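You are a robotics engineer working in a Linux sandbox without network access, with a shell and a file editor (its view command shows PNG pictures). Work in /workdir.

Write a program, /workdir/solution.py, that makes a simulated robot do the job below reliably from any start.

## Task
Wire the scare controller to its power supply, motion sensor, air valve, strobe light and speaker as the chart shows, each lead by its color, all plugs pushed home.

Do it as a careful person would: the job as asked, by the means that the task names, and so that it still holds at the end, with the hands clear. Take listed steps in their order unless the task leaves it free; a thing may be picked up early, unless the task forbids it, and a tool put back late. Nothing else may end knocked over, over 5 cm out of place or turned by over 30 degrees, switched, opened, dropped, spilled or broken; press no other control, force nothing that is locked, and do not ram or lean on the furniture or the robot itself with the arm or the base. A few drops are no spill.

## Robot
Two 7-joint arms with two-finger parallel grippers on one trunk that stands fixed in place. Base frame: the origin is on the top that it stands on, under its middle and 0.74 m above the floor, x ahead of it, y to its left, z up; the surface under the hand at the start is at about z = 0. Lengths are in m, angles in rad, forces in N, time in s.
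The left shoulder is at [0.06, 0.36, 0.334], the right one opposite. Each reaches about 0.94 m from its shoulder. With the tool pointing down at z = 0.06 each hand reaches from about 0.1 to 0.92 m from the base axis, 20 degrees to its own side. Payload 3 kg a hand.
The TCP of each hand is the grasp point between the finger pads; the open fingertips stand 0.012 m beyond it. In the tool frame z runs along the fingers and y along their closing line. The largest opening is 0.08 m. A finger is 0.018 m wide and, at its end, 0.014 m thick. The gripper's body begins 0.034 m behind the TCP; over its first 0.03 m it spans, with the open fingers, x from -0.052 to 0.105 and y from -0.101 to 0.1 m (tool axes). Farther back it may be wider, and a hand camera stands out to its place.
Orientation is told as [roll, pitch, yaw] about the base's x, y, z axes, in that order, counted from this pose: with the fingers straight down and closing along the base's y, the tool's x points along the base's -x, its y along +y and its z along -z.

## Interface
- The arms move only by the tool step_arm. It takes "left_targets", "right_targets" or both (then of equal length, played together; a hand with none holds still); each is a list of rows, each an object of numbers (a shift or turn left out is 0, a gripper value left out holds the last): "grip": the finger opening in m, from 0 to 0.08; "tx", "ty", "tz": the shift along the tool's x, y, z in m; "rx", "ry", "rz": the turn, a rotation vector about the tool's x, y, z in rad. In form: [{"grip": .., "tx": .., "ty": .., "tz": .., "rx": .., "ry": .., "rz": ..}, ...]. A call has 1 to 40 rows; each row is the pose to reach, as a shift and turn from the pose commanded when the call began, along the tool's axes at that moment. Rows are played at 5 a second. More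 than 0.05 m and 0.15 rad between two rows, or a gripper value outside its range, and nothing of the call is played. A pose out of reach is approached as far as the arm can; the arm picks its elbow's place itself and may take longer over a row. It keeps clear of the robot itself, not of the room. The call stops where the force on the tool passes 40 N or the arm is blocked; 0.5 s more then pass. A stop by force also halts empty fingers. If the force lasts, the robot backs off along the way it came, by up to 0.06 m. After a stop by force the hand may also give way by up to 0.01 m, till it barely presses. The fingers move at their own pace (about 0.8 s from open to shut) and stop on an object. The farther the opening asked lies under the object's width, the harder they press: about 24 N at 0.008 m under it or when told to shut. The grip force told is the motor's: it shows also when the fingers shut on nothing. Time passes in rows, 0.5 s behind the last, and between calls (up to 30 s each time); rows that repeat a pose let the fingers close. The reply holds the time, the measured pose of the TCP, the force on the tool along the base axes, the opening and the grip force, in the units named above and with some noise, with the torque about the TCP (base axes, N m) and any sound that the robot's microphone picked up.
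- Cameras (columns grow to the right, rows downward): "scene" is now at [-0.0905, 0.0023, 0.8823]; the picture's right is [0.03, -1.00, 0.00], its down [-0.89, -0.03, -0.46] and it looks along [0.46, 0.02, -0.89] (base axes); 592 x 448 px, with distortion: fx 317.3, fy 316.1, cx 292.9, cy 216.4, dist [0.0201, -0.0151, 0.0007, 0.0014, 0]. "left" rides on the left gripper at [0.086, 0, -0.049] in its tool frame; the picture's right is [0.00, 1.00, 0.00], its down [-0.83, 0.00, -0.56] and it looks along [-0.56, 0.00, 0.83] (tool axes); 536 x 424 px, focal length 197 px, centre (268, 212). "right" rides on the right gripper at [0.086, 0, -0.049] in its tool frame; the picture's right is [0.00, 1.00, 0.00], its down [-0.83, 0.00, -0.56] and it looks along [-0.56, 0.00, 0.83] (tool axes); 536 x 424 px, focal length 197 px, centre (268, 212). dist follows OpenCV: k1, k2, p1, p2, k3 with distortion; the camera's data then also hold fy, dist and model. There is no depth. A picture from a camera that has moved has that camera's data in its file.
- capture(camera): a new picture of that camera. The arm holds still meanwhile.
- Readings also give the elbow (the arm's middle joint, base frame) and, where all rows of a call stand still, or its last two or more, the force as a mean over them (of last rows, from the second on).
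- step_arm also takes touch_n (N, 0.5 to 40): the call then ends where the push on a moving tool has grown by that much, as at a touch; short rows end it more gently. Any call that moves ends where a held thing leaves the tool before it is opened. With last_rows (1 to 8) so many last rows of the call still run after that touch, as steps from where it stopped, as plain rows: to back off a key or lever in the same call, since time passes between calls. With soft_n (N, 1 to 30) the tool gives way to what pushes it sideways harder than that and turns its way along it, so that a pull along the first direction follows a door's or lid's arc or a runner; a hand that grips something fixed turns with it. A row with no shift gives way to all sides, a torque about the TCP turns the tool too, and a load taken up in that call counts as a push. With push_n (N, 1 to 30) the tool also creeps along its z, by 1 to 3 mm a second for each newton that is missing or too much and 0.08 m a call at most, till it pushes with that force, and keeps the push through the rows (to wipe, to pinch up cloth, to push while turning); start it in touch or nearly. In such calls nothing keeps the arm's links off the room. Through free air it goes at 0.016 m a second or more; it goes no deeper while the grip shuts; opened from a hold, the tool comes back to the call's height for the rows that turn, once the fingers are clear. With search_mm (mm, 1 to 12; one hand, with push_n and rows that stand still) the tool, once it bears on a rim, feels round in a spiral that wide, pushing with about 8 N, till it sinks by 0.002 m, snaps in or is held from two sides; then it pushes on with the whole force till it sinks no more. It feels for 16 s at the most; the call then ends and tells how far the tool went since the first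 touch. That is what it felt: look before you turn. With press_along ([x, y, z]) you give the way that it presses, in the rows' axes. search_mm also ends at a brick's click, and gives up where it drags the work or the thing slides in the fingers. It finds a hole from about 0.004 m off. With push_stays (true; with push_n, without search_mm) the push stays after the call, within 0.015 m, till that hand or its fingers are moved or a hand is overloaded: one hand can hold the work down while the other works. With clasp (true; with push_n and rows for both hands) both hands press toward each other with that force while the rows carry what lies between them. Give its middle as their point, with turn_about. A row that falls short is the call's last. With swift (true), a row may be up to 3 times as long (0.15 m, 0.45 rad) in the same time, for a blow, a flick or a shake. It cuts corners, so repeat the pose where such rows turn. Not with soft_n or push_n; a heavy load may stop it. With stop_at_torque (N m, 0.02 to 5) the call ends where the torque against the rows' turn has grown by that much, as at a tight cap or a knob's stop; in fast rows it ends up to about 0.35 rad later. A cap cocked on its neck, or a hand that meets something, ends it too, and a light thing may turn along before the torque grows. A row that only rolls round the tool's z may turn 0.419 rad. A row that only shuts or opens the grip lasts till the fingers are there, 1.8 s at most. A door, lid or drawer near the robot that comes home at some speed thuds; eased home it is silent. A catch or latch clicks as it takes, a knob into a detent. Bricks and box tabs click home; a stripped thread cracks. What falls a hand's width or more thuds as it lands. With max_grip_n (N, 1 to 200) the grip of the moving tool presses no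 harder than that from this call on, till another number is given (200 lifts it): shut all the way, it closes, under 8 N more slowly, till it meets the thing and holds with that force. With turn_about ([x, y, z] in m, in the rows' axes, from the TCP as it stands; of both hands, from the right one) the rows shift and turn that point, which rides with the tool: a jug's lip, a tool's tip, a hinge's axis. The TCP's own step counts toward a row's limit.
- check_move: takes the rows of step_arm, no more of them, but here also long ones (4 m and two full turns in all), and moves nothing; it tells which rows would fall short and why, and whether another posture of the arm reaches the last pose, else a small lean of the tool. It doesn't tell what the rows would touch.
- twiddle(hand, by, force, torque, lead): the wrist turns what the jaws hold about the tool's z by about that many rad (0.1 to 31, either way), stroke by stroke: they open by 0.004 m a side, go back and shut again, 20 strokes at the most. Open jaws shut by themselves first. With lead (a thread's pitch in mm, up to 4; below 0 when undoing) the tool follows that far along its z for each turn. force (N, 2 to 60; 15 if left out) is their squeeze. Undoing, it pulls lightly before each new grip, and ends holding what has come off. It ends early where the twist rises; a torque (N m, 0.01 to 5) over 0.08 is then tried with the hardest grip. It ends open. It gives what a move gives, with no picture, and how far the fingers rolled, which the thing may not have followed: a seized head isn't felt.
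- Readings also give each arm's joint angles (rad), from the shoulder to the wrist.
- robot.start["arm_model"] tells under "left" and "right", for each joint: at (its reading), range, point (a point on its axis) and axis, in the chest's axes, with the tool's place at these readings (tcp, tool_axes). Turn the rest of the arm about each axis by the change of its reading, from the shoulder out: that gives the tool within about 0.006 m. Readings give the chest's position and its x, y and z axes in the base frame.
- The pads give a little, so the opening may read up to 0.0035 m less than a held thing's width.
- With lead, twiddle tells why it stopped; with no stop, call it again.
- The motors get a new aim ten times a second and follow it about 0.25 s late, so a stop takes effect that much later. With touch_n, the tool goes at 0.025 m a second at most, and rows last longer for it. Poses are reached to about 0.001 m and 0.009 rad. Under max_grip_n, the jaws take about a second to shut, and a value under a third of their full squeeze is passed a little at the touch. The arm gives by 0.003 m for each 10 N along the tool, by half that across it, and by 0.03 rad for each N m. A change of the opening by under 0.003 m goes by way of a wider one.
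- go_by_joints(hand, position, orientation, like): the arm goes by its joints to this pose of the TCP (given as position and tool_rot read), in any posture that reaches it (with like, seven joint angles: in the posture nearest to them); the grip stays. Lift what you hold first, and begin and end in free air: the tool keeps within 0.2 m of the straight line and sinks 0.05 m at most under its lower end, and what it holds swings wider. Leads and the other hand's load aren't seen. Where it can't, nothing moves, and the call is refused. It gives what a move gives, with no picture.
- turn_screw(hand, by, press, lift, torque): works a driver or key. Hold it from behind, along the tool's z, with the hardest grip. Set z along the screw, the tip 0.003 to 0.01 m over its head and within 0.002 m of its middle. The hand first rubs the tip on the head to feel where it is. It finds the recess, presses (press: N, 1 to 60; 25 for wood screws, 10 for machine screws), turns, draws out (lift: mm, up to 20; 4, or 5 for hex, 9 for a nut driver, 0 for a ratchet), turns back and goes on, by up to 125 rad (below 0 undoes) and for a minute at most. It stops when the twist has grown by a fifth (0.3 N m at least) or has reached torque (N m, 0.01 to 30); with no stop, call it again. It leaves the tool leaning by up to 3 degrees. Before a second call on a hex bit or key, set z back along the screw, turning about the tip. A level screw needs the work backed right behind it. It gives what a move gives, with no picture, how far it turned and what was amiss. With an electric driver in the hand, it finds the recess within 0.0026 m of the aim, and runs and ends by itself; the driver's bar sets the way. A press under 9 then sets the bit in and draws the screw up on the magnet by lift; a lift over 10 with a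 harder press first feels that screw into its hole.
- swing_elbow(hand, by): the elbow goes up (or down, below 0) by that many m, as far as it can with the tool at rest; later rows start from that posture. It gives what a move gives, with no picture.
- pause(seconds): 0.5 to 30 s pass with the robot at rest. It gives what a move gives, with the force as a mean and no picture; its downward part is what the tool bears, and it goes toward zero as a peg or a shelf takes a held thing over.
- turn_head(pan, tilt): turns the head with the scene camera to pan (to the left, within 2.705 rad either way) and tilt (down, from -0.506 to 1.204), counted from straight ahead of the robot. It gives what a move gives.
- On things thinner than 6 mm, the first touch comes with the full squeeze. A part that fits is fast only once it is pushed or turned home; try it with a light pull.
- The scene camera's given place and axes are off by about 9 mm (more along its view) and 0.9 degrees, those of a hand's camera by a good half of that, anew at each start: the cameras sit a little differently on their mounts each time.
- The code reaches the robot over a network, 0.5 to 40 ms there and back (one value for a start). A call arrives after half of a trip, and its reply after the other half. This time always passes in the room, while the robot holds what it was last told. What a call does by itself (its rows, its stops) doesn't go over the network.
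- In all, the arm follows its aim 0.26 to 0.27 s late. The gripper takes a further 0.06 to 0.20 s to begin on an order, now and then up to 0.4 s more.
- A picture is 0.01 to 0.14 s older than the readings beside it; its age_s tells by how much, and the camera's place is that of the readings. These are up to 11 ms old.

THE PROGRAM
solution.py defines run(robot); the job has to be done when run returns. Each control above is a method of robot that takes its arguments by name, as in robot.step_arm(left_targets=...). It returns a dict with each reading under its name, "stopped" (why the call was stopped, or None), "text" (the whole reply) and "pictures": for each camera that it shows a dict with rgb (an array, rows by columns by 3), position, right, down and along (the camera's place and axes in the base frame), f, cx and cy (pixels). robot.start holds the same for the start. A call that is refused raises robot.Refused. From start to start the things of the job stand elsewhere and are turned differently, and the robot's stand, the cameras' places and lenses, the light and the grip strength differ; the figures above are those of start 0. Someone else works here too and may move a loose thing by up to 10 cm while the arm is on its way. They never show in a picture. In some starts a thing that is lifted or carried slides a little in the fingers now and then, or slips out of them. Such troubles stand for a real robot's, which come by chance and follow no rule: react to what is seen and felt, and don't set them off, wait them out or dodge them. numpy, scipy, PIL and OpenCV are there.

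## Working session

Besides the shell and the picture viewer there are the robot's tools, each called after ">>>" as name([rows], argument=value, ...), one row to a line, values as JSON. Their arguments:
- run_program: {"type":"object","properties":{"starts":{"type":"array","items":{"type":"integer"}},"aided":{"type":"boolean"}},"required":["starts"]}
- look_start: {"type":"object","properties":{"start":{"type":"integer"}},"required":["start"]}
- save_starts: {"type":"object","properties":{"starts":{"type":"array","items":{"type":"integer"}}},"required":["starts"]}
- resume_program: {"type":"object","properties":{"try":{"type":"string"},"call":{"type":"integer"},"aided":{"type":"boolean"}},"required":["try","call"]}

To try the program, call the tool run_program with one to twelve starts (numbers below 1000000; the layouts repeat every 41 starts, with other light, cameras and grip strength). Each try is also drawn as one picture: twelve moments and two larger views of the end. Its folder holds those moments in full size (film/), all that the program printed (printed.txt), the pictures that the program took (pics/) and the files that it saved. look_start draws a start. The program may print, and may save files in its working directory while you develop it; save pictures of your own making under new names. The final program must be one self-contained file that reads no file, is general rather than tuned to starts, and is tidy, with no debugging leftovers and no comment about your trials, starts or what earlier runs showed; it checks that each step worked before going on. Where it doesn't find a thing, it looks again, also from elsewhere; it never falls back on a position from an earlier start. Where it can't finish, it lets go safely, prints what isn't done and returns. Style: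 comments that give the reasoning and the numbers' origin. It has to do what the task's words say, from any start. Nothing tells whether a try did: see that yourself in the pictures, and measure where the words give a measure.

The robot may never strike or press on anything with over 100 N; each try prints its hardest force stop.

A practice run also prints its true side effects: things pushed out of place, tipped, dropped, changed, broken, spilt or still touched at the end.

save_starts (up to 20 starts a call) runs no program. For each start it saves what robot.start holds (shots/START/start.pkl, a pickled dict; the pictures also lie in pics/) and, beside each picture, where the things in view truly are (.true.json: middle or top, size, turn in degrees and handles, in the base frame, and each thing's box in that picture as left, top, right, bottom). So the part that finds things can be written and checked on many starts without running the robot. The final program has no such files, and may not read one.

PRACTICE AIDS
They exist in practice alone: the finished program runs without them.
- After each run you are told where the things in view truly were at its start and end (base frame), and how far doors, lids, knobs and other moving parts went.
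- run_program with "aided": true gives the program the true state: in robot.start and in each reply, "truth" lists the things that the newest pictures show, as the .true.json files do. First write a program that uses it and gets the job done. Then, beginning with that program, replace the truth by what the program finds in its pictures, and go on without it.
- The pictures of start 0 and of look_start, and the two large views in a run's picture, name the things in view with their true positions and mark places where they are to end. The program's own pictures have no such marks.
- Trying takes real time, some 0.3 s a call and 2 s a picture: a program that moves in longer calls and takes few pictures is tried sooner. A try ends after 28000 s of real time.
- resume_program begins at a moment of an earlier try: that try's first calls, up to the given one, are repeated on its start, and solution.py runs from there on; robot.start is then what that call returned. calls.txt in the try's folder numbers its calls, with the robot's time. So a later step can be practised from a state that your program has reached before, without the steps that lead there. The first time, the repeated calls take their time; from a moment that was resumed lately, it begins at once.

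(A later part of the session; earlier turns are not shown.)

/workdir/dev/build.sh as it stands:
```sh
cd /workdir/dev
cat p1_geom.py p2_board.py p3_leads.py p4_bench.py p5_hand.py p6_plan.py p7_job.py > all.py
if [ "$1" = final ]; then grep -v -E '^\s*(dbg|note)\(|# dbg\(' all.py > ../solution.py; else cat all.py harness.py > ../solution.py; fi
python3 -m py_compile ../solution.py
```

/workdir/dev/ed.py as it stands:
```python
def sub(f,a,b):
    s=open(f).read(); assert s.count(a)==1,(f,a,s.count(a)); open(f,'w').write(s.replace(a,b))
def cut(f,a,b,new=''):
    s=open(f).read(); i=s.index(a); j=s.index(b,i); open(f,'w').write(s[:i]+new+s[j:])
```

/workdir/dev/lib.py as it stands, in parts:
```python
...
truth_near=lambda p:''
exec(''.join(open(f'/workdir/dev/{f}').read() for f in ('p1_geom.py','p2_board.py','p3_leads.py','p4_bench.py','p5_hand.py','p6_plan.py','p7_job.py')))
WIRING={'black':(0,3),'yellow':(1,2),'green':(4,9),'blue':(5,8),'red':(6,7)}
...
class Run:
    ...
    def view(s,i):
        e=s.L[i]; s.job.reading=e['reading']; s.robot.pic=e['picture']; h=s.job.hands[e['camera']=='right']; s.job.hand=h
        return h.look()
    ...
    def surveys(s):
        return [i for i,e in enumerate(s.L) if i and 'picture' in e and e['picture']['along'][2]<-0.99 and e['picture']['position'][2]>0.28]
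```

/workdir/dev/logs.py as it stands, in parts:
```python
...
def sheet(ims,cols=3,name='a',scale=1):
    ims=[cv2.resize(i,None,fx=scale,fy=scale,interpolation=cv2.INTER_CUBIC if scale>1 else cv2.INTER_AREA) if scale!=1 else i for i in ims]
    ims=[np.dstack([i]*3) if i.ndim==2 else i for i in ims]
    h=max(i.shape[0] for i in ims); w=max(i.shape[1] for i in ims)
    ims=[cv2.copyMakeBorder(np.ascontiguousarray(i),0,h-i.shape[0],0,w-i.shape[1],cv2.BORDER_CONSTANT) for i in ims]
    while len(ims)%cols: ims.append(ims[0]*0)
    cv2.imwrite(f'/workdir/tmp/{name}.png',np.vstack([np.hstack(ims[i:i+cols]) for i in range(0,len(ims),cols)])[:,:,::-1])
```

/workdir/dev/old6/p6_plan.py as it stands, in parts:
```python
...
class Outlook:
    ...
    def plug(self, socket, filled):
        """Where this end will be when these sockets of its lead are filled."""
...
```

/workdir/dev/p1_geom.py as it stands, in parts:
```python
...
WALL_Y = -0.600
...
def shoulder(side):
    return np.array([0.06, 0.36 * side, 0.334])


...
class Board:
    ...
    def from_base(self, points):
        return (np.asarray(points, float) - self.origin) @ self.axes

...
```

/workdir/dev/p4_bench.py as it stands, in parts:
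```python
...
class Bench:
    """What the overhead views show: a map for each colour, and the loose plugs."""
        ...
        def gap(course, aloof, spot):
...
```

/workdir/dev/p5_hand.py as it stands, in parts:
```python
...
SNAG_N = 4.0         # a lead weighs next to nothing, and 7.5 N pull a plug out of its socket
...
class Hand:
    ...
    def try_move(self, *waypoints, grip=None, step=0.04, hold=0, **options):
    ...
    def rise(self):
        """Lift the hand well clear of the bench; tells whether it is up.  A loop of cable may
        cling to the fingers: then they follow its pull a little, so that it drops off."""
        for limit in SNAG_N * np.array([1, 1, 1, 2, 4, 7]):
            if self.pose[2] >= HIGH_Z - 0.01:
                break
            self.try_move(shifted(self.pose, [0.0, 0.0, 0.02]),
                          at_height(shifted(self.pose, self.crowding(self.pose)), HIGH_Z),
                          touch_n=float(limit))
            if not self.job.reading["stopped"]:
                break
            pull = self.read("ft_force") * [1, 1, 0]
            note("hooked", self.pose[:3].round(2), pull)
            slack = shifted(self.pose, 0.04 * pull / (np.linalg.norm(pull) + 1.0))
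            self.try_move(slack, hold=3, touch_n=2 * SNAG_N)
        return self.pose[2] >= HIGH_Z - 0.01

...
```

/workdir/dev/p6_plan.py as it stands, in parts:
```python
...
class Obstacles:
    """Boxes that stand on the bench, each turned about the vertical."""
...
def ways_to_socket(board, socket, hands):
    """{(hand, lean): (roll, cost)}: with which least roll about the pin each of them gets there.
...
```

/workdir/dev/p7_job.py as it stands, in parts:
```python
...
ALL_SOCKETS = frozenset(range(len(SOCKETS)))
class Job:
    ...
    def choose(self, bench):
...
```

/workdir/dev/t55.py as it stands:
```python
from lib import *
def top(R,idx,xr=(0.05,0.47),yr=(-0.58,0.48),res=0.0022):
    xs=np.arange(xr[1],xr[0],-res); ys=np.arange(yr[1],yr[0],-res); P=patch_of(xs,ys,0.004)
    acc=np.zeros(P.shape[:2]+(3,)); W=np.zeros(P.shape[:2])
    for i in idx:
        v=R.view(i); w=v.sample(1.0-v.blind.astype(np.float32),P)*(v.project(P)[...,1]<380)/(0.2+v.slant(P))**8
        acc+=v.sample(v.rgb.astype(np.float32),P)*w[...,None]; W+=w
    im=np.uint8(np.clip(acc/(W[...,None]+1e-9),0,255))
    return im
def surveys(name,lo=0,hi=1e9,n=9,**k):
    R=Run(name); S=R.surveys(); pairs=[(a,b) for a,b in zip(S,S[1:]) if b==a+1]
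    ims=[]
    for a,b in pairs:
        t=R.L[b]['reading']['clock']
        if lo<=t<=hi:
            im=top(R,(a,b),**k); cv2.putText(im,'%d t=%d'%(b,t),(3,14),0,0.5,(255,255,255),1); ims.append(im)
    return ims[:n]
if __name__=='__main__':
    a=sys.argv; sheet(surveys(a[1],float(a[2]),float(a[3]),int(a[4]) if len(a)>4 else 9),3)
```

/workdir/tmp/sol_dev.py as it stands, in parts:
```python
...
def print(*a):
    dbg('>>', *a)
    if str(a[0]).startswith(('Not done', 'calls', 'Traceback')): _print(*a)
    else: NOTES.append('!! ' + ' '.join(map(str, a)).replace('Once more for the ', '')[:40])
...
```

```bash
cd /workdir/dev; python3 - <<'E'
from ed import *
sub('p5_hand.py','''            self.try_move(slack, hold=3, touch_n=2 * SNAG_N)
''','''            if Obstacles(self.job.board, self.job.filled).gap(slack, self.width) > 0.003:
                self.try_move(slack, hold=3, touch_n=2 * SNAG_N)
''')
sub('p5_hand.py','''            if not self.job.reading["stopped"]:
                break
            pull''','''            if not (self.job.reading["stopped"] and self.job.board):
                break
            pull''')
E
bash build.sh; cat > t71.py <<'E'
from lib import *
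import lib,glob,time
from multiprocessing import Pool
def one(name):
    R=Run(name); S=R.surveys(); a,b=[(a,b) for a,b in zip(S,S[1:]) if b==a+1][0]; job=R.job
    for h in job.hands: h.elbow_room = job.board.from_base(shoulder(h.side))[1] > WALL_Y + 0.4
    job.ways={s:ways_to_socket(job.board,s,job.hands) for s in ALL_SOCKETS}
    log=[]; lib.dbg=lambda *a:log.append(a)
    t=time.time(); st=job.choose(Bench([R.view(a),R.view(b)],job.board))
    old=[l for l in R.txt if l.startswith('== step ')][0].split()[3:]
    return '%s %s | now %s: %s | was %s  %.0fs'%(name[4:],' '.join('%s<%s'%(l[1],'+'.join(l[2])) for l in log if l[0]=='above' and l[2]),job.colour,st and ' '.join(map(str,(st.plug.colour,st.socket,st.grasp.kind,'in' if st.place is None else 'move',round(st.cost,2)))),' '.join(old),time.time()-t)
if __name__=='__main__':
    names={int(f.split('/')[3][9:])%41:f.split('/')[3] for f in sorted(glob.glob('/workdir/runs/02[01357]_*/log.txt'))}
    with Pool(2) as p: print('\n'.join(p.map(one,[names[k] for k in sorted(names)],chunksize=1)))
E
timeout 570 python3 t71.py
```

```text
start0 red<black | now blue: blue 8 along move 1.87 | was blue 8 along l move 1.87  4s
start3 black<green blue<yellow red<green | now yellow: blue 5 along move 0.96 | was blue 5 along r move 0.96  3s
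start87  | now yellow: red 6 along move 0.82 | was yellow 2 along l move 4.28  4s
start90 yellow<blue green<red | now blue: yellow 2 along move 0.94 | was blue 5 along r move 3.37  4s
start92  | now blue: green 9 across move 0.76 | was blue 8 along l move 1.47  4s
start93 green<black | now red: yellow 2 along move 1.4 | was red 7 along r move 3.05  4s
start94  | now blue: yellow 2 along move 0.78 | was blue 8 along l move 1.86  5s
start54 green<red | now yellow: blue 5 along move 0.97 | was yellow 1 along r move 1.59  4s
start55 green<blue blue<red | now yellow: yellow 1 along move 2.25 | was yellow 1 along r move 2.25  4s
start56  | now red: yellow 2 along move 1.6 | was red 7 along l move 2.2  4s
start98 yellow<blue | now blue: yellow 2 along move 2.15 | was blue 5 along r move 0.77  5s
start58 black<green yellow<blue green<red | now blue: blue 5 across in 0.62 | was yellow 1 along r move 1.8  2s
start59 red<green | now blue: yellow 2 along move 0.96 | was blue 5 along r move 3.2  5s
start60  | now blue: blue 8 along move 1.33 | was blue 8 along l move 1.33  3s
start61 green<black red<black | now blue: yellow 2 along move 1.06 | was blue 5 along r move 1.65  4s
start62 yellow<green+red green<blue red<blue | now blue: blue 8 along move 1.5 | was yellow 1 along r move 1.34  3s
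start63 green<red blue<yellow | now yellow: blue 5 along move 0.71 | was yellow 1 along r move 1.63  4s
start64 black<red yellow<red blue<yellow | now red: red 7 along move 1.67 | was blue 8 along l move 1.87  3s
start65  | now yellow: blue 5 along move 1.17 | was yellow 1 along r move 2.15  5s
start66 green<yellow red<green | now blue: blue 8 along move 1.45 | was blue 8 along l move 1.45  3s
start26 green<red red<yellow | now blue: blue 5 along move 3.06 | was blue 5 along r move 3.05  3s
start68  | now blue: yellow 2 along move 0.97 | was blue 5 along r move 1.57  4s
start69  | now blue: yellow 2 along move 1.16 | was blue 8 along l move 1.6  5s
start70 green<black blue<yellow | now yellow: blue 5 along move 0.67 | was blue 8 along l move 1.98  4s
start71 red<green | now yellow: blue 5 along move 1.1 | was yellow 1 along r move 1.65  4s
start72 red<blue | now yellow: blue 5 along move 0.65 | was yellow 2 along l move 3.62  4s
start73 green<black blue<yellow | now yellow: blue 5 along move 1.38 | was yellow 1 along r move 1.27  5s
start74 green<black | now blue: green 9 along move 1.16 | was blue 5 along r move 3.06  5s
start34 blue<red | now red: red 7 across in 0.77 | was blue 8 along l move 1.41  2s
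start35 blue<yellow | now yellow: blue 5 along move 0.62 | was yellow 1 along r move 1.31  4s
start36 black<green green<red | now blue: yellow 2 along move 1.83 | was blue 5 along r move 1.7  5s
start37 green<blue red<yellow | now yellow: red 6 along move 0.56 | was red 7 along l move 1.8  5s
start38 yellow<red red<blue | now blue: yellow 2 along move 0.79 | was red 7 along l move 2.05  4s
start39 green<red | now yellow: blue 5 along move 0.83 | was yellow 2 along l move 4.64  5s
```

>>> run_program(starts=[92,63,70,34,87,26,35,72,90,64,74,38], aided=true)

```text
start 92: the program ran to its end; ended at 1082 s after 602 calls; force stops 1, the hardest at 70 N; side effects: green lead is still touched; picture: runs/030_start92/film.png
truly, at the start (base frame, m): yellow lead middle [0.355, 0.191, 0.003]; yellow plug middle [0.346, 0.431, 0.007], turned -178.0 degrees; yellow plug middle [0.364, -0.049, 0.007], turned 2.0 degrees; black lead middle [0.251, 0.08, 0.003]; black plug middle [0.299, 0.309, 0.007], turned -21.0 degrees; black plug middle [0.221, -0.151, 0.007], turned -173.0 degrees; green lead middle [0.305, 0.148, 0.003]; green plug middle [0.265, 0.42, 0.007], turned 8.0 degrees; green plug middle [0.342, -0.125, 0.007], turned -172.0 degrees; blue lead middle [0.393, -0.039, 0.003]; blue plug middle [0.401, 0.199, 0.007], turned 178.0 degrees; blue plug middle [0.384, -0.276, 0.007], turned -2.0 degrees; red lead middle [0.269, -0.018, 0.004]; red plug middle [0.232, 0.217, 0.007], turned 6.0 degrees; red plug middle [0.299, -0.253, 0.007], turned -172.0 degrees; wiring chart middle [0.676, 0.039, 0.133], turned -91.0 degrees
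truly, at the end (base frame, m): yellow lead middle [0.34, 0.171, 0.019]; yellow plug middle [0.438, 0.265, 0.042], turned -37.0 degrees; yellow plug middle [0.438, 0.183, 0.042], turned 96.0 degrees; black lead middle [0.322, 0.248, 0.018]; black plug middle [0.436, 0.365, 0.042], turned -76.0 degrees; black plug middle [0.436, 0.139, 0.042], turned -125.0 degrees; green lead middle [0.474, 0.378, 0.357]; green plug middle [0.465, 0.406, 0.094], turned -16.0 degrees; green plug middle [0.525, 0.384, 0.454], turned 34.0 degrees; blue lead middle [0.342, -0.018, 0.02]; blue plug middle [0.436, 0.051, 0.042], turned -79.0 degrees; blue plug middle [0.436, -0.168, 0.042], turned -96.0 degrees; red lead middle [0.32, 0.001, 0.02]; red plug middle [0.436, 0.007, 0.042], turned -70.0 degrees; red plug middle [0.436, -0.075, 0.042], turned 124.0 degrees
Not done: the green plug for socket 5 from the left is not plugged in.
Not done: the green plug for socket 10 from the left is not plugged in.
green 9 across l move; blue 8 along l move; blue 5 along r move; blue 5 across r in; blue 8 across l in; yellow 1 cable r move; yellow 1 across r in; yellow 2 along r move; yellow 2 across r in; red 7 across l in; red 6 across r in; black 0 across r in; black 3 across l in; !! black lead: the fingers shut to 0.0000 m; doubt [1]; black 3 cable r move; black 3 across l in; !! black lead: a finger landed on something; black 3 cable r move; black 3 across r in; no step; no step; no step; no step; no step; no step; !! Looking again: a finger landed on someth
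calls 602 checks 17 real s 1431 clock 1082.0 elbow -0.366

start 63: the program ran to its end; ended at 1117 s after 579 calls; force stops 0; side effects: none; picture: runs/030_start63/film.png
truly, at the start (base frame, m): yellow lead middle [0.398, 0.022, 0.004]; yellow plug middle [0.422, 0.261, 0.007], turned -5.0 degrees; yellow plug middle [0.352, -0.212, 0.007], turned -63.0 degrees; black lead middle [0.328, -0.211, 0.003]; black plug middle [0.368, 0.023, 0.007], turned -8.0 degrees; black plug middle [0.284, -0.445, 0.007], turned 169.0 degrees; green lead middle [0.245, 0.116, 0.003]; green plug middle [0.229, 0.39, 0.007], turned 3.0 degrees; green plug middle [0.262, -0.158, 0.007], turned -176.0 degrees; blue lead middle [0.382, -0.087, 0.003]; blue plug middle [0.381, 0.15, 0.007], turned 178.0 degrees; blue plug middle [0.385, -0.322, 0.007], turned -8.0 degrees; red lead middle [0.255, -0.037, 0.004]; red plug middle [0.168, 0.177, 0.007], turned 38.0 degrees; red plug middle [0.285, -0.271, 0.007], turned -175.0 degrees; short spider leg middle [0.443, 0.457, 0.055], turned 0.0 degrees
truly, at the end (base frame, m): yellow lead middle [0.317, 0.151, 0.016]; yellow plug middle [0.438, 0.215, 0.042], turned -25.0 degrees; yellow plug middle [0.438, 0.133, 0.042], turned -102.0 degrees; black lead middle [0.352, 0.155, 0.023]; black plug middle [0.436, 0.315, 0.041], turned -36.0 degrees; black plug middle [0.436, 0.089, 0.042], turned -102.0 degrees; green lead middle [0.329, -0.14, 0.018]; green plug middle [0.438, 0.045, 0.042], turned -61.0 degrees; green plug middle [0.438, -0.325, 0.042], turned -97.0 degrees; blue lead middle [0.346, -0.125, 0.019]; blue plug middle [0.436, 0.001, 0.042], turned 86.0 degrees; blue plug middle [0.436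, -0.218, 0.042], turned 91.0 degrees; red lead middle [0.339, -0.037, 0.017]; red plug middle [0.436, -0.043, 0.042], turned -38.0 degrees; red plug middle [0.436, -0.125, 0.042], turned -129.0 degrees
blue 5 along r move; yellow 1 along r move; yellow 1 across r in; yellow 2 across l in; black 0 along r move; red 7 across l in; red 6 across r in; black 0 across r in; black 3 across l in; blue 8 along l move; blue 8 across l in; blue 5 across r in; !! blue lead: it snagged on something; blue 5 cable l move; blue 5 cable l move; stepping over; !! blue lead: it snagged on something; blue 5 cable l move; stepping over; blue 5 across l in; green 9 across l in; green 4 across r in; !! All ten plugs sit where the chart shows 
calls 579 checks 18 real s 1321 clock 1116.9 elbow -0.3641

start 70: the program ran to its end; ended at 1156 s after 614 calls; force stops 0; side effects: none; picture: runs/030_start70/film.png
truly, at the start (base frame, m): yellow lead middle [0.41, 0.023, 0.003]; yellow plug middle [0.406, 0.263, 0.007], turned 179.0 degrees; yellow plug middle [0.391, -0.215, 0.007], turned -40.0 degrees; black lead middle [0.341, -0.054, 0.008]; black plug middle [0.315, 0.183, 0.007], turned 3.0 degrees; black plug middle [0.356, -0.291, 0.007], turned -178.0 degrees; green lead middle [0.345, 0.031, 0.003]; green plug middle [0.349, 0.305, 0.007], turned 1.0 degrees; green plug middle [0.327, -0.243, 0.007], turned 177.0 degrees; blue lead middle [0.401, -0.118, 0.003]; blue plug middle [0.383, 0.119, 0.007], turned -177.0 degrees; blue plug middle [0.42, -0.355, 0.007], turned -176.0 degrees; red lead middle [0.298, -0.179, 0.003]; red plug middle [0.293, 0.059, 0.007], turned 1.0 degrees; red plug middle [0.301, -0.417, 0.007], turned 1.0 degrees; short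 spider leg middle [0.443, 0.407, 0.055], turned 0.0 degrees
truly, at the end (base frame, m): yellow lead middle [0.314, 0.106, 0.018]; yellow plug middle [0.438, 0.165, 0.042], turned -46.0 degrees; yellow plug middle [0.438, 0.083, 0.042], turned 133.0 degrees; black lead middle [0.332, 0.125, 0.021]; black plug middle [0.436, 0.265, 0.042], turned -100.0 degrees; black plug middle [0.436, 0.039, 0.042], turned -90.0 degrees; green lead middle [0.332, -0.19, 0.014]; green plug middle [0.438, -0.005, 0.042], turned -59.0 degrees; green plug middle [0.438, -0.375, 0.042], turned 107.0 degrees; blue lead middle [0.327, -0.151, 0.018]; blue plug middle [0.436, -0.049, 0.042], turned 90.0 degrees; blue plug middle [0.436, -0.268, 0.042], turned 90.0 degrees; red lead middle [0.317, -0.106, 0.018]; red plug middle [0.436, -0.093, 0.042], turned 60.0 degrees; red plug middle [0.436, -0.175, 0.042], turned -164.0 degrees
blue 5 along r move; yellow 1 along r move; yellow 1 across r in; yellow 2 along l move; yellow 2 across l in; red 7 across l in; red 6 cable l move; high hold; !! red lead: the fingers shut to 0.0001 m; red 6 cable l move; red 6 across r in; black 3 along l move; green 9 across l in; green 4 cable l move; hooked [ 0.27 -0.24  0.09] [ 3.5  1.4 -0. ]; green 4 across r in; blue 5 across r in; blue 8 along l move; blue 8 across l in; black 3 across l in; black 0 cable l move; high hold; !! black lead: the fingers shut to 0.0001 m; black 0 across r in; !! All ten plugs sit where the chart shows 
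calls 614 checks 19 real s 1285 clock 1155.6 elbow -0.4038

start 34: the program ran to its end; ended at 1253 s after 666 calls; force stops 0; side effects: none; picture: runs/030_start34/film.png
truly, at the start (base frame, m): yellow lead middle [0.355, 0.043, 0.003]; yellow plug middle [0.365, 0.282, 0.007], turned 177.0 degrees; yellow plug middle [0.343, -0.197, 0.007], turned -2.0 degrees; black lead middle [0.168, -0.024, 0.003]; black plug middle [0.148, 0.212, 0.007], turned 5.0 degrees; black plug middle [0.186, -0.262, 0.007], turned -176.0 degrees; green lead middle [0.242, -0.034, 0.003]; green plug middle [0.242, 0.241, 0.007], turned 0.0 degrees; green plug middle [0.239, -0.309, 0.007], turned 180.0 degrees; blue lead middle [0.386, -0.113, 0.003]; blue plug middle [0.419, 0.122, 0.007], turned 170.0 degrees; blue plug middle [0.354, -0.349, 0.007], turned -7.0 degrees; red lead middle [0.407, -0.189, 0.003]; red plug middle [0.385, 0.04, 0.007], turned -154.0 degrees; red plug middle [0.38, -0.423, 0.007], turned 177.0 degrees; wiring chart middle [0.666, -0.056, 0.133], turned -91.0 degrees
truly, at the end (base frame, m): yellow lead middle [0.313, 0.156, 0.018]; yellow plug middle [0.438, 0.215, 0.042], turned -85.0 degrees; yellow plug middle [0.438, 0.133, 0.042], turned -169.0 degrees; black lead middle [0.321, 0.2, 0.021]; black plug middle [0.436, 0.315, 0.042], turned -8.0 degrees; black plug middle [0.436, 0.089, 0.042], turned 113.0 degrees; green lead middle [0.33, -0.139, 0.016]; green plug middle [0.438, 0.045, 0.042], turned -86.0 degrees; green plug middle [0.438, -0.325, 0.042], turned -92.0 degrees; blue lead middle [0.363, -0.134, 0.017]; blue plug middle [0.436, 0.001, 0.042], turned -151.0 degrees; blue plug middle [0.436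, -0.218, 0.042], turned -98.0 degrees; red lead middle [0.351, -0.13, 0.021]; red plug middle [0.436, -0.043, 0.042], turned 90.0 degrees; red plug middle [0.436, -0.125, 0.042], turned -47.0 degrees
red 7 across l in; red 6 along l move; red 6 across r in; yellow 2 across l move; blue 8 along l move; blue 5 along r move; blue 5 across r in; blue 8 across l in; yellow 1 along r move; yellow 1 across r in; yellow 2 cable r move; yellow 2 across l in; green 9 along l move; green 9 across l in; green 4 cable l move; green 4 across r in; black 0 across r in; !! black lead: the arm can't make that move; black 3 along l move; black 3 across l in; no top view; black 0 cable r move; black 0 across r in; !! All ten plugs sit where the chart shows 
calls 666 checks 21 real s 1256 clock 1253.1 elbow -0.3844

start 87: the program ran to its end; ended at 1031 s after 547 calls; force stops 0; side effects: none; picture: runs/030_start87/film.png
truly, at the start (base frame, m): yellow lead middle [0.431, 0.147, 0.003]; yellow plug middle [0.431, 0.387, 0.007], turned 0.0 degrees; yellow plug middle [0.431, -0.093, 0.007], turned 179.0 degrees; black lead middle [0.196, -0.094, 0.003]; black plug middle [0.154, 0.14, 0.007], turned 10.0 degrees; black plug middle [0.236, -0.328, 0.007], turned -170.0 degrees; green lead middle [0.304, 0.052, 0.003]; green plug middle [0.33, 0.326, 0.007], turned -6.0 degrees; green plug middle [0.275, -0.221, 0.007], turned 174.0 degrees; blue lead middle [0.378, -0.15, 0.003]; blue plug middle [0.396, 0.087, 0.007], turned 175.0 degrees; blue plug middle [0.353, -0.386, 0.007], turned -9.0 degrees; red lead middle [0.415, -0.001, 0.003]; red plug middle [0.409, 0.237, 0.007], turned 0.0 degrees; red plug middle [0.419, -0.238, 0.007], turned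 0.0 degrees; wiring chart middle [0.685, 0.033, 0.133], turned -91.0 degrees
truly, at the end (base frame, m): yellow lead middle [0.355, 0.107, 0.017]; yellow plug middle [0.438, 0.215, 0.042], turned -36.0 degrees; yellow plug middle [0.438, 0.133, 0.042], turned 104.0 degrees; black lead middle [0.321, 0.2, 0.019]; black plug middle [0.436, 0.315, 0.042], turned 75.0 degrees; black plug middle [0.436, 0.089, 0.042], turned -134.0 degrees; green lead middle [0.333, -0.135, 0.013]; green plug middle [0.438, 0.045, 0.042], turned -88.0 degrees; green plug middle [0.438, -0.325, 0.042], turned -115.0 degrees; blue lead middle [0.321, -0.103, 0.02]; blue plug middle [0.436, 0.001, 0.042], turned -39.0 degrees; blue plug middle [0.436, -0.218, 0.042], turned -100.0 degrees; red lead middle [0.312, -0.086, 0.018]; red plug middle [0.436, -0.043, 0.042], turned -73.0 degrees; red plug middle [0.436, -0.125, 0.042], turned -84.0 degrees
red 6 along r move; yellow 2 along l move; yellow 1 along r move; yellow 1 across r in; yellow 2 across l in; red 7 along l move; red 7 across l in; red 6 across r in; blue 8 along l move; blue 5 along r move; !! blue lead: the fingers shut to 0.0000 m; blue 8 across l in; blue 5 cable l move; blue 5 across l in; green 9 across l in; green 4 across r in; black 0 across r in; black 3 across l in; !! All ten plugs sit where the chart shows 
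calls 547 checks 17 real s 1120 clock 1030.5 elbow -0.3691

start 26: the program ran to its end; ended at 1022 s after 539 calls; force stops 0; side effects: none; picture: runs/030_start26/film.png
truly, at the start (base frame, m): yellow lead middle [0.337, 0.077, 0.004]; yellow plug middle [0.318, 0.316, 0.007], turned 2.0 degrees; yellow plug middle [0.356, -0.16, 0.007], turned 179.0 degrees; black lead middle [0.242, -0.145, 0.003]; black plug middle [0.252, 0.093, 0.007], turned -2.0 degrees; black plug middle [0.231, -0.382, 0.007], turned 177.0 degrees; green lead middle [0.296, -0.08, 0.003]; green plug middle [0.257, 0.189, 0.007], turned -171.0 degrees; green plug middle [0.351, -0.346, 0.007], turned 5.0 degrees; blue lead middle [0.381, -0.179, 0.003]; blue plug middle [0.392, 0.058, 0.007], turned -10.0 degrees; blue plug middle [0.391, -0.416, 0.007], turned 5.0 degrees; red lead middle [0.334, -0.098, 0.004]; red plug middle [0.375, 0.135, 0.007], turned -4.0 degrees; red plug middle [0.266, -0.326, 0.007], turned 162.0 degrees; wiring chart middle [0.683, 0.006, 0.133], turned -90.0 degrees
truly, at the end (base frame, m): yellow lead middle [0.349, 0.08, 0.021]; yellow plug middle [0.438, 0.165, 0.042], turned 42.0 degrees; yellow plug middle [0.438, 0.083, 0.042], turned 65.0 degrees; black lead middle [0.336, 0.122, 0.018]; black plug middle [0.436, 0.265, 0.042], turned -38.0 degrees; black plug middle [0.436, 0.039, 0.042], turned -100.0 degrees; green lead middle [0.34, -0.176, 0.014]; green plug middle [0.438, -0.005, 0.042], turned -80.0 degrees; green plug middle [0.438, -0.375, 0.042], turned 120.0 degrees; blue lead middle [0.337, -0.133, 0.019]; blue plug middle [0.436, -0.049, 0.042], turned -53.0 degrees; blue plug middle [0.436, -0.268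, 0.042], turned 93.0 degrees; red lead middle [0.359, -0.065, 0.022]; red plug middle [0.436, -0.093, 0.042], turned 47.0 degrees; red plug middle [0.436, -0.175, 0.042], turned 88.0 degrees
blue 5 along r move; blue 8 along l move; red 6 along r move; blue 8 across l in; blue 5 across r in; black 0 across r in; black 3 across l in; green 9 across l in; green 4 cable l move; stepping over; !! green lead: it snagged on something; green 4 cable l move; green 4 across r in; yellow 1 across r in; yellow 2 along l move; yellow 2 across l in; red 7 across l in; red 6 across r in; !! All ten plugs sit where the chart shows 
calls 539 checks 16 real s 1203 clock 1022.1 elbow -0.3673

start 35: the program ran to its end; ended at 1113 s after 597 calls; force stops 0; side effects: none; picture: runs/030_start35/film.png
truly, at the start (base frame, m): yellow lead middle [0.392, 0.083, 0.004]; yellow plug middle [0.367, 0.321, 0.007], turned -173.0 degrees; yellow plug middle [0.418, -0.155, 0.007], turned 5.0 degrees; black lead middle [0.233, -0.051, 0.003]; black plug middle [0.24, 0.187, 0.007], turned -2.0 degrees; black plug middle [0.224, -0.288, 0.007], turned 178.0 degrees; green lead middle [0.332, 0.064, 0.003]; green plug middle [0.327, 0.339, 0.007], turned 1.0 degrees; green plug middle [0.329, -0.211, 0.007], turned 178.0 degrees; blue lead middle [0.387, 0.016, 0.003]; blue plug middle [0.408, 0.242, 0.007], turned -166.0 degrees; blue plug middle [0.372, -0.212, 0.007], turned -166.0 degrees; red lead middle [0.343, -0.126, 0.003]; red plug middle [0.366, 0.111, 0.007], turned -6.0 degrees; red plug middle [0.323, -0.363, 0.007], turned -4.0 degrees; short spider leg middle [0.443, 0.457, 0.055], turned 0.0 degrees
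truly, at the end (base frame, m): yellow lead middle [0.314, 0.15, 0.019]; yellow plug middle [0.438, 0.215, 0.042], turned -78.0 degrees; yellow plug middle [0.438, 0.133, 0.042], turned -103.0 degrees; black lead middle [0.321, 0.202, 0.02]; black plug middle [0.436, 0.315, 0.042], turned -55.0 degrees; black plug middle [0.436, 0.089, 0.042], turned -91.0 degrees; green lead middle [0.337, -0.122, 0.025]; green plug middle [0.438, 0.045, 0.042], turned -81.0 degrees; green plug middle [0.438, -0.325, 0.042], turned 96.0 degrees; blue lead middle [0.322, -0.095, 0.018]; blue plug middle [0.436, 0.001, 0.042], turned -55.0 degrees; blue plug middle [0.436, -0.218, 0.042], turned -90.0 degrees; red lead middle [0.33, -0.083, 0.02]; red plug middle [0.436, -0.043, 0.042], turned 47.0 degrees; red plug middle [0.436, -0.125, 0.042], turned -90.0 degrees
red 6 along r move; blue 5 along r move; yellow 2 along l move; blue 5 across r in; blue 8 along l move; blue 8 across l in; yellow 1 along r move; yellow 1 across r in; yellow 2 across l in; red 7 across l in; red 6 cable l move; red 6 across r in; green 4 across r in; green 9 across l in; !! green lead: a finger landed on something; green 9 cable r move; green 9 across l in; black 0 across r in; black 3 across l in; !! All ten plugs sit where the chart shows 
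calls 597 checks 18 real s 1237 clock 1112.8 elbow -0.3805

start 72: the program ran to its end; ended at 1205 s after 634 calls; force stops 0; side effects: none; picture: runs/030_start72/film.png
truly, at the start (base frame, m): yellow lead middle [0.418, 0.097, 0.003]; yellow plug middle [0.412, 0.337, 0.007], turned 1.0 degrees; yellow plug middle [0.423, -0.143, 0.007], turned 2.0 degrees; black lead middle [0.206, -0.168, 0.003]; black plug middle [0.187, 0.069, 0.007], turned 5.0 degrees; black plug middle [0.224, -0.405, 0.007], turned -176.0 degrees; green lead middle [0.281, -0.001, 0.003]; green plug middle [0.274, 0.273, 0.007], turned 1.0 degrees; green plug middle [0.286, -0.276, 0.007], turned -179.0 degrees; blue lead middle [0.39, -0.16, 0.004]; blue plug middle [0.379, 0.073, 0.007], turned -166.0 degrees; blue plug middle [0.411, -0.392, 0.007], turned -160.0 degrees; red lead middle [0.366, -0.006, 0.003]; red plug middle [0.316, 0.225, 0.007], turned 12.0 degrees; red plug middle [0.42, -0.235, 0.007], turned 5.0 degrees; wiring chart middle [0.67, -0.075, 0.133], turned -92.0 degrees
truly, at the end (base frame, m): yellow lead middle [0.312, 0.117, 0.019]; yellow plug middle [0.438, 0.165, 0.042], turned 28.0 degrees; yellow plug middle [0.438, 0.083, 0.042], turned -103.0 degrees; black lead middle [0.32, 0.152, 0.022]; black plug middle [0.436, 0.265, 0.042], turned -87.0 degrees; black plug middle [0.436, 0.039, 0.042], turned -174.0 degrees; green lead middle [0.327, -0.19, 0.026]; green plug middle [0.438, -0.005, 0.042], turned -64.0 degrees; green plug middle [0.438, -0.375, 0.042], turned 106.0 degrees; blue lead middle [0.32, -0.153, 0.024]; blue plug middle [0.436, -0.049, 0.042], turned -90.0 degrees; blue plug middle [0.436, -0.268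, 0.042], turned -90.0 degrees; red lead middle [0.317, -0.143, 0.022]; red plug middle [0.436, -0.093, 0.042], turned -83.0 degrees; red plug middle [0.436, -0.175, 0.042], turned 180.0 degrees
blue 5 along r move; yellow 2 along l move; yellow 1 cable r move; yellow 1 across r in; yellow 2 across l in; red 7 along l move; red 7 across l in; red 6 cable r move; high hold; stepping over; !! red lead: it snagged on something; red 6 across r in; blue 8 cable r move; blue 5 along r move; !! blue lead: a pose is out of reach; blue 5 askew r move; !! blue lead: stopped in row 10 (right hand; blue 5 across r in; blue 8 reversed l move; blue 8 across l in; green 9 across l in; green 4 cable l move; green 4 across r in; black 0 across r in; black 3 across l in; !! All ten plugs sit where the chart shows 
calls 634 checks 20 real s 1288 clock 1205.4 elbow -0.3666

start 90: the program ran to its end; ended at 973 s after 496 calls; force stops 0; side effects: none; picture: runs/030_start90/film.png
truly, at the start (base frame, m): yellow lead middle [0.376, 0.028, 0.003]; yellow plug middle [0.408, 0.266, 0.007], turned 172.0 degrees; yellow plug middle [0.344, -0.21, 0.007], turned -8.0 degrees; black lead middle [0.223, -0.112, 0.003]; black plug middle [0.186, 0.123, 0.007], turned 9.0 degrees; black plug middle [0.258, -0.347, 0.007], turned -172.0 degrees; green lead middle [0.275, 0.034, 0.003]; green plug middle [0.3, 0.304, 0.007], turned -179.0 degrees; green plug middle [0.273, -0.232, 0.007], turned -159.0 degrees; blue lead middle [0.378, -0.063, 0.003]; blue plug middle [0.414, 0.171, 0.007], turned 171.0 degrees; blue plug middle [0.341, -0.298, 0.007], turned -9.0 degrees; red lead middle [0.302, -0.082, 0.003]; red plug middle [0.283, 0.153, 0.008], turned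 -104.0 degrees; red plug middle [0.298, -0.319, 0.007], turned -179.0 degrees; wiring chart middle [0.682, -0.037, 0.133], turned -91.0 degrees
truly, at the end (base frame, m): yellow lead middle [0.347, 0.107, 0.022]; yellow plug middle [0.438, 0.215, 0.042], turned -26.0 degrees; yellow plug middle [0.438, 0.133, 0.042], turned -121.0 degrees; black lead middle [0.321, 0.199, 0.019]; black plug middle [0.436, 0.315, 0.042], turned 86.0 degrees; black plug middle [0.436, 0.089, 0.042], turned -141.0 degrees; green lead middle [0.329, -0.141, 0.02]; green plug middle [0.438, 0.045, 0.042], turned -83.0 degrees; green plug middle [0.438, -0.325, 0.042], turned -118.0 degrees; blue lead middle [0.322, -0.109, 0.015]; blue plug middle [0.436, 0.001, 0.042], turned 23.0 degrees; blue plug middle [0.436, -0.218, 0.042], turned -115.0 degrees; red lead middle [0.324, -0.055, 0.018]; red plug middle [0.436, -0.043, 0.042], turned -88.0 degrees; red plug middle [0.436, -0.125, 0.042], turned -138.0 degrees
yellow 2 along l move; blue 8 across l in; blue 5 askew l move; blue 5 across l in; yellow 1 askew r move; yellow 1 across r in; yellow 2 across l in; red 7 across l in; red 6 cable r move; high hold; stepping over; !! red lead: it snagged on something; red 6 across r in; green 9 across l in; green 4 across r in; black 0 across r in; black 3 across l in; !! Looking again: a finger landed on someth; !! All ten plugs sit where the chart shows 
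calls 496 checks 14 real s 1087 clock 973.4 elbow -0.3649

start 64: the program ran to its end; ended at 1065 s after 567 calls; force stops 1, the hardest at 40 N; side effects: none; picture: runs/030_start64/film.png
truly, at the start (base frame, m): yellow lead middle [0.379, -0.015, 0.003]; yellow plug middle [0.348, 0.223, 0.007], turned 7.0 degrees; yellow plug middle [0.414, -0.252, 0.007], turned -166.0 degrees; black lead middle [0.343, -0.199, 0.003]; black plug middle [0.284, 0.03, 0.007], turned -164.0 degrees; black plug middle [0.409, -0.426, 0.007], turned 13.0 degrees; green lead middle [0.263, 0.032, 0.003]; green plug middle [0.251, 0.306, 0.007], turned 2.0 degrees; green plug middle [0.273, -0.243, 0.007], turned -178.0 degrees; blue lead middle [0.409, -0.09, 0.003]; blue plug middle [0.418, 0.148, 0.007], turned 177.0 degrees; blue plug middle [0.399, -0.327, 0.007], turned -2.0 degrees; red lead middle [0.364, -0.09, 0.005]; red plug middle [0.385, 0.145, 0.007], turned 1.0 degrees; red plug middle [0.35, -0.326, 0.007], turned -134.0 degrees; wiring chart middle [0.668, 0.032, 0.133], turned -90.0 degrees
truly, at the end (base frame, m): yellow lead middle [0.361, 0.108, 0.022]; yellow plug middle [0.438, 0.215, 0.042], turned -52.0 degrees; yellow plug middle [0.438, 0.133, 0.042], turned -90.0 degrees; black lead middle [0.34, 0.167, 0.018]; black plug middle [0.436, 0.315, 0.042], turned -54.0 degrees; black plug middle [0.436, 0.089, 0.042], turned 128.0 degrees; green lead middle [0.334, -0.13, 0.016]; green plug middle [0.438, 0.045, 0.042], turned -25.0 degrees; green plug middle [0.438, -0.325, 0.042], turned -145.0 degrees; blue lead middle [0.352, -0.064, 0.019]; blue plug middle [0.436, 0.001, 0.042], turned -111.0 degrees; blue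 plug middle [0.436, -0.218, 0.042], turned -93.0 degrees; red lead middle [0.329, -0.034, 0.021]; red plug middle [0.436, -0.043, 0.042], turned 11.0 degrees; red plug middle [0.436, -0.125, 0.042], turned 122.0 degrees
red 7 along l move; red 7 across l in; red 6 along r move; red 6 across r in; blue 5 along r move; black 0 across r in; black 3 cable r move; black 3 across l in; green 9 across l in; green 4 across r in; yellow 1 along r move; yellow 2 along l move; !! yellow lead: the fingers shut to 0.0000 ; yellow 1 across r in; yellow 2 along l move; yellow 2 across l in; blue 8 along l move; blue 8 across l in; blue 5 across r in; !! All ten plugs sit where the chart shows 
calls 567 checks 18 real s 1230 clock 1065.0 elbow -0.3654

start 74: the program ran to its end; ended at 1280 s after 662 calls; force stops 0; side effects: none; picture: runs/030_start74/film.png
truly, at the start (base frame, m): yellow lead middle [0.366, 0.02, 0.003]; yellow plug middle [0.368, 0.26, 0.007], turned 179.0 degrees; yellow plug middle [0.364, -0.22, 0.007], turned 0.0 degrees; black lead middle [0.314, -0.306, 0.003]; black plug middle [0.326, -0.069, 0.007], turned -3.0 degrees; black plug middle [0.3, -0.544, 0.007], turned 177.0 degrees; green lead middle [0.321, -0.078, 0.003]; green plug middle [0.281, 0.194, 0.007], turned 8.0 degrees; green plug middle [0.359, -0.35, 0.007], turned -172.0 degrees; blue lead middle [0.398, -0.236, 0.003]; blue plug middle [0.377, 0.001, 0.007], turned -179.0 degrees; blue plug middle [0.423, -0.472, 0.007], turned 7.0 degrees; red lead middle [0.264, -0.07, 0.003]; red plug middle [0.234, 0.166, 0.007], turned 7.0 degrees; red plug middle [0.292, -0.306, 0.007], turned 7.0 degrees; wiring chart middle [0.678, -0.087, 0.133], turned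 -93.0 degrees
truly, at the end (base frame, m): yellow lead middle [0.347, 0.023, 0.019]; yellow plug middle [0.438, 0.115, 0.042], turned 37.0 degrees; yellow plug middle [0.438, 0.033, 0.042], turned -100.0 degrees; black lead middle [0.306, -0.11, 0.015]; black plug middle [0.34, -0.08, 0.007], turned 106.0 degrees; black plug middle [0.436, -0.011, 0.041], turned -160.0 degrees; green lead middle [0.355, -0.213, 0.017]; green plug middle [0.438, -0.055, 0.042], turned 50.0 degrees; green plug middle [0.438, -0.425, 0.042], turned 92.0 degrees; blue lead middle [0.344, -0.173, 0.018]; blue plug middle [0.436, -0.099, 0.042], turned -8.0 degrees; blue plug middle [0.436, -0.318, 0.042], turned 173.0 degrees; red lead middle [0.325, -0.142, 0.02]; red plug middle [0.435, -0.143, 0.041], turned -35.0 degrees; red plug middle [0.436, -0.225, 0.042], turned -116.0 degrees
Not done: the black plug for socket 1 from the left is not plugged in.
green 9 along l move; blue 5 along l move; blue 8 cable l move; blue 8 across l in; blue 5 along r move; blue 5 across r in; yellow 1 askew r move; yellow 1 across r in; yellow 2 along l move; yellow 2 across l in; green 4 across r in; green 9 across l in; no top view; black 3 cable l move; black 3 across l in; red 7 reversed l move; red 7 across l in; red 6 across r in; no step; black 0 askew r move; !! black lead: a finger landed on something; no step; no step; no step; no step; black 0 askew r move; !! black lead: a finger landed on something; no step; swing 0.05
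calls 662 checks 19 real s 1354 clock 1279.5 elbow -0.4129

start 38: the program ran to its end; ended at 1072 s after 557 calls; force stops 0; side effects: none; picture: runs/030_start38/film.png
truly, at the start (base frame, m): yellow lead middle [0.334, 0.033, 0.003]; yellow plug middle [0.318, 0.272, 0.007], turned 5.0 degrees; yellow plug middle [0.349, -0.207, 0.007], turned 5.0 degrees; black lead middle [0.195, -0.011, 0.003]; black plug middle [0.178, 0.226, 0.007], turned 4.0 degrees; black plug middle [0.211, -0.248, 0.007], turned -176.0 degrees; green lead middle [0.271, -0.023, 0.003]; green plug middle [0.279, 0.251, 0.007], turned -2.0 degrees; green plug middle [0.26, -0.298, 0.007], turned 178.0 degrees; blue lead middle [0.393, -0.014, 0.003]; blue plug middle [0.396, 0.224, 0.007], turned 179.0 degrees; blue plug middle [0.388, -0.252, 0.007], turned -56.0 degrees; red lead middle [0.37, -0.115, 0.003]; red plug middle [0.321, 0.118, 0.007], turned 12.0 degrees; red plug middle [0.417, -0.348, 0.007], turned 12.0 degrees; wiring chart middle [0.682, 0.03, 0.133], turned -88.0 degrees
truly, at the end (base frame, m): yellow lead middle [0.312, 0.175, 0.017]; yellow plug middle [0.438, 0.215, 0.042], turned -63.0 degrees; yellow plug middle [0.438, 0.133, 0.042], turned -169.0 degrees; black lead middle [0.321, 0.201, 0.022]; black plug middle [0.436, 0.315, 0.042], turned -97.0 degrees; black plug middle [0.436, 0.089, 0.042], turned -116.0 degrees; green lead middle [0.328, -0.14, 0.022]; green plug middle [0.438, 0.045, 0.042], turned -51.0 degrees; green plug middle [0.438, -0.325, 0.042], turned 132.0 degrees; blue lead middle [0.322, -0.099, 0.019]; blue plug middle [0.436, 0.001, 0.042], turned 16.0 degrees; blue plug middle [0.436, -0.218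, 0.042], turned -111.0 degrees; red lead middle [0.334, -0.081, 0.021]; red plug middle [0.436, -0.043, 0.042], turned -90.0 degrees; red plug middle [0.436, -0.125, 0.042], turned -114.0 degrees
yellow 2 along l move; blue 8 along l move; blue 8 across l in; blue 5 along l move; blue 5 across r in; red 7 along l move; red 7 across l in; red 6 across r in; yellow 1 across r in; yellow 2 cable r move; yellow 2 across l in; green 9 along l move; green 9 across l in; green 4 cable l move; green 4 across r in; black 0 across r in; black 3 across l in; !! All ten plugs sit where the chart shows 
calls 557 checks 17 real s 1162 clock 1071.8 elbow -0.3795
```

```bash
cd /workdir/runs; n=$(grep -n -m1 "passed its limit" 030_start92/log.txt | cut -d: -f1); sed -n "$((n-32)),$((n+14))p" 030_start92/log.txt | grep -v -E "^(above|Grasp)" | sed -E 's/ \(the readings are from after the stop\).*//; s/ +/ /g; s/the force on the tool changed by as much as was asked.*/touch/' | cut -c1-200
```

```text
pushed [6.5829 0.1321 0.5567] False
 #350 r t=659.6 [0.4318, 0.3653, 0.0528] [-0.021, -0.244, 0.005] F [-0.8, -0.5, 0.1] w 0.013 {'push_n': 20.0, 'search_mm': 6.0} stopped in row 5 (right hand): it sank and bears again, or is held from 
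searched [ 0.1829 -0.2679 -0.1433] True
 #351 r t=660.5 [0.4318, 0.3653, 0.0527] [-0.023, -0.244, 0.005] F [0.4, -0.7, 0.7] w 0.026 
 #352 r t=661.8 [0.4229, 0.3647, 0.1154] [-0.023, -0.244, 0.005] F [0.1, -1.2, -1.3] w 0.026 
 #353 r t=666.5 [0.4214, 0.3662, 0.2192] [-0.023, -0.244, 0.005] F [0.4, 0.5, 0.7] w 0.026 {'touch_n': 4.0} 
 #354 r t=668.2 [0.4214, 0.22, 0.221] [-0.002, 0.592, -0.004] F [-0.3, -0.5, 0.8] w 0.026 J [0.639, 0.826, 0.384, 1.18, 0.195, 1.534, 0.918]
 #355 r t=669.4 [0.4204, 0.2209, 0.2193] [0.007, 0.594, 0.007] F [0.3, 0.0, -0.5] w 0.0801 
 #356 picture 76 right
 #357 r t=671.7 [0.4206, -0.0872, 0.2201] [-0.002, 0.599, 0.0] F [-0.4, 0.1, -0.4] w 0.0801 
 #358 r t=672.8 [0.4212, -0.1242, 0.2191] [0.0, 0.59, 0.0] F [0.4, -0.2, -0.2] w 0.0801 
 #359 picture 77 right
option black 3 [ 0.224 -0.0272 0.0071] -109 m0.73 c0.01 pinned None True (1.86, 'across', 'left', None)
 #360 r t=676.8 [0.4994, -0.3304, 0.5501] [0.002, -0.004, -0.003] F [-0.5, 0.0, -0.6] w 0.0801 J [0.066, -0.342, 0.0, 1.874, 0.002, 1.607, 0.07]
 #361 l t=679.2 [0.4205, 0.0602, 0.3002] [0.002, 0.0, -0.003] F [0.3, -0.8, 0.2] w 0.08 J [0.66, -0.197, 0.033, 2.379, 0.007, 0.96, 0.686]
 #362 l t=681.4 [0.2671, -0.0289, 0.1383] [-0.004, 0.593, 0.0] F [-0.1, -0.6, 0.2] w 0.08 
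 #363 picture 78 left
option black 3 [ 0.2223 -0.0267 0.0071] -105 m0.73 c0.00 pinned None True (1.74, 'across', 'left', None)
== step 681.4 black 3 across l in 1.74
 #365 l t=688.5 [0.2236, -0.022, 0.1111] [-0.004, -0.258, -1.834] F [-0.1, -0.4, 0.2] w 0.0286 
 #366 picture 79 left
aim 1 [ 0.2237 -0.025 0.0082] [-111.822 0.4875] m0.77 c0.05 ERR [-2.4 0.8 1.2] tilt 90/90 yaw 167.0
 #367 l t=689.9 [0.2262, -0.0226, 0.0524] [-0.003, -0.258, -1.948] F [0.3, -0.3, 0.5] w 0.0286 
 #368 picture 80 left
aim 2 [ 0.2232 -0.0256 0.0083] [-107.6266 -2.4274] m0.80 c0.02 ERR [-1.7 0.7 1.2] tilt 90/92 yaw 167.0
 #369 l t=690.8 [0.2238, -0.0223, 0.0359] [0.01, -0.26, -1.881] F [-0.2, -0.5, 0.3] w 0.0286 
 #370 l t=693.1 [0.2236, -0.0229, 0.0193] [0.002, -0.263, -1.882] F [0.5, 0.2, 0.2] w 0.0286 {'touch_n': 3.0} 
 #371 l t=694.0 [0.2231, -0.0197, 0.0265] [-0.007, -0.269, -1.88] F [-1.0, 1.7, 6.0] w 0.0 stopped in row 1 (left hand): the force on the tool passed its limit at 70 N (the readings are from after the
 #372 l t=694.8 [0.223, -0.0205, 0.0268] [-0.005, -0.269, -1.878] F [-1.2, 0.7, 0.6] w 0.0 
>> Once more for the black lead: the fingers shut to 0.0000 m
 #373 l t=703.0 [0.2232, -0.0193, 0.2193] [-0.005, -0.271, -1.878] F [-0.5, -0.3, -0.1] w 0.0 {'touch_n': 4.0} 
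 #374 l t=706.4 [0.4211, -0.1246, 0.2203] [0.0, 0.597, -0.004] F [-0.1, 0.6, 0.2] w 0.0 J [0.618, 0.545, 0.222, 1.599, 0.316, 1.438, 0.717]
 #375 l t=707.6 [0.4207, -0.1252, 0.2192] [0.0, 0.588, 0.004] F [0.0, 0.7, -0.1] w 0.0797 
 #376 picture 81 left
 #377 l t=710.3 [0.4193, 0.2244, 0.2206] [0.004, 0.595, 0.0] F [0.8, -0.2, -0.6] w 0.0797 
 #378 picture 82 left
== doubt [1]
 #379 l t=712.6 [0.5008, 0.3288, 0.5493] [-0.002, 0.003, -0.004] F [0.0, 0.1, -0.4] w 0.0797 J [0.075, -0.335, -0.003, 1.868, 0.0, 1.613, 0.066]
 #380 r t=714.3 [0.4204, -0.0595, 0.2997] [-0.004, 0.0, -0.003] F [-0.1, 0.5, 0.1] w 0.0801 J [0.674, -0.194, 0.021, 2.377, 0.003, 0.96, 0.696]
 #381 r t=716.0 [0.4218, 0.0377, 0.2416] [0.0, -0.079, -0.002] F [0.5, 0.5, 0.3] w 0.0277 
 #382 r t=717.5 [0.4278, 0.168, 0.1645] [0.002, -0.18, 0.004] F [0.5, 0.6, -0.9] w 0.0277 
 #383 r t=718.9 [0.4274, 0.2665, 0.0689] [-0.002, -0.262, -0.004] F [0.2, 0.6, 1.1] w 0.0277 
```

```bash
cd /workdir/dev; python3 - <<'E'
from t55 import *
a=surveys('030_start92',520,900,30); b=surveys('030_start74',480,960,30)
print(len(a),len(b))
sheet(a[:6]+b[:9],3)
E
grep -E "^(above|option|room|== )" ../runs/030_start74/log.txt | awk '/green 4 across/,/askew/' | sed -E 's/array.*//' | uniq | cut -c1-140 | head -60
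```

```text
9 8
== step 582.7 green 4 across r in 0.61
above red []
above green []
above black []
option green 9 [ 0.2171 -0.2578  0.0069] -120 m0.89 c0.00 pinned None False (1.05, 'across', 'left', None)
above red []
above green []
above black []
option green 9 [ 0.2161 -0.2578  0.007 ] -120 m0.90 c0.00 pinned None False (0.81, 'across', 'left', None)
== step 650.7 green 9 across l in 0.81
above red []
above black []
option black 0 [ 0.3225 -0.0807  0.0072] 62 m0.60 c0.22 pinned 0.039000000000000055 True (5.7, 'across', 'right', None)
option black 3 [ 0.3008 -0.5446  0.0071] -95 m0.86 c0.00 pinned None False (3.56, 'cable', 'left', 
== no top view
== step 705.0 black 3 cable l move 3.56
above red ['black']
above black []
option black 0 [ 0.3369 -0.082   0.007 ] 18 m0.71 c0.00 pinned 0.024000000000000042 True (3.42, 'cable', 'left', 
option black 3 [ 0.3198 -0.3616  0.007 ] -52 m0.87 c0.00 pinned None False (0.25, 'across', 'left', None)
above red ['black']
above black []
option black 0 [ 0.3369 -0.082   0.007 ] 18 m0.71 c0.00 pinned 0.024000000000000042 True (3.52, 'cable', 'left', 
option black 3 [ 0.3201 -0.3622  0.007 ] -55 m0.86 c0.00 pinned None False (0.31, 'across', 'left', None)
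== step 757.1 black 3 across l in 0.31
above red []
above black []
option black 0 [ 0.3369 -0.0823  0.0071] 19 m0.68 c0.00 pinned 0.025000000000000043 True (5.46, 'across', 'left', None)
above red []
above black []
option black 0 [ 0.3371 -0.0814  0.007 ] 15 m0.76 c0.00 pinned 0.03200000000000005 True None
option red 6 [0.235  0.1659 0.007 ] 96 m0.85 c0.00 pinned None False (2.61, 'across', 'right', None)
option red 7 [ 0.2638 -0.3011  0.0069] -70 m0.87 c0.00 pinned None False (1.55, 'reversed', 'left', 
above red []
above black []
option black 0 [ 0.3371 -0.0814  0.007 ] 15 m0.76 c0.00 pinned 0.03200000000000005 True None
option red 6 [0.235  0.1659 0.007 ] 96 m0.85 c0.00 pinned None False (2.61, 'across', 'right', None)
option red 7 [ 0.2634 -0.301   0.007 ] -71 m0.89 c0.00 pinned None False (0.87, 'reversed', 'left', 
== step 830.0 red 7 reversed l move 0.87
above red []
above black []
option black 0 [ 0.3359 -0.0823  0.0071] 16 m0.68 c0.00 pinned 0.024000000000000042 True None
option red 6 [0.2336 0.1451 0.007 ] 90 m0.87 c0.00 pinned None False (2.73, 'across', 'right', None)
option red 7 [ 0.2934 -0.3215  0.007 ] -71 m0.87 c0.00 pinned None False (0.59, 'across', 'left', None)
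above red []
above black []
option black 0 [ 0.3359 -0.0823  0.0071] 16 m0.68 c0.00 pinned 0.024000000000000042 True None
option red 6 [0.2336 0.1451 0.007 ] 90 m0.87 c0.00 pinned None False (2.73, 'across', 'right', None)
option red 7 [ 0.2937 -0.3216  0.007 ] -70 m0.91 c0.00 pinned None False (0.0, 'across', 'left', None)
== step 879.6 red 7 across l in 0.0
above red []
above black []
option red 6 [0.2329 0.1301 0.007 ] 87 m0.86 c0.00 pinned None False (1.05, 'across', 'right', None)
above red []
above black []
option red 6 [0.2329 0.1301 0.007 ] 87 m0.88 c0.00 pinned None False (0.53, 'across', 'right', None)
== step 932.2 red 6 across r in 0.53
above black []
option black 0 [ 0.3365 -0.0802  0.0071] 8 m0.68 c0.03 pinned 0.03400000000000005 True (5.58, 'across', 'right', None)
above black []
```

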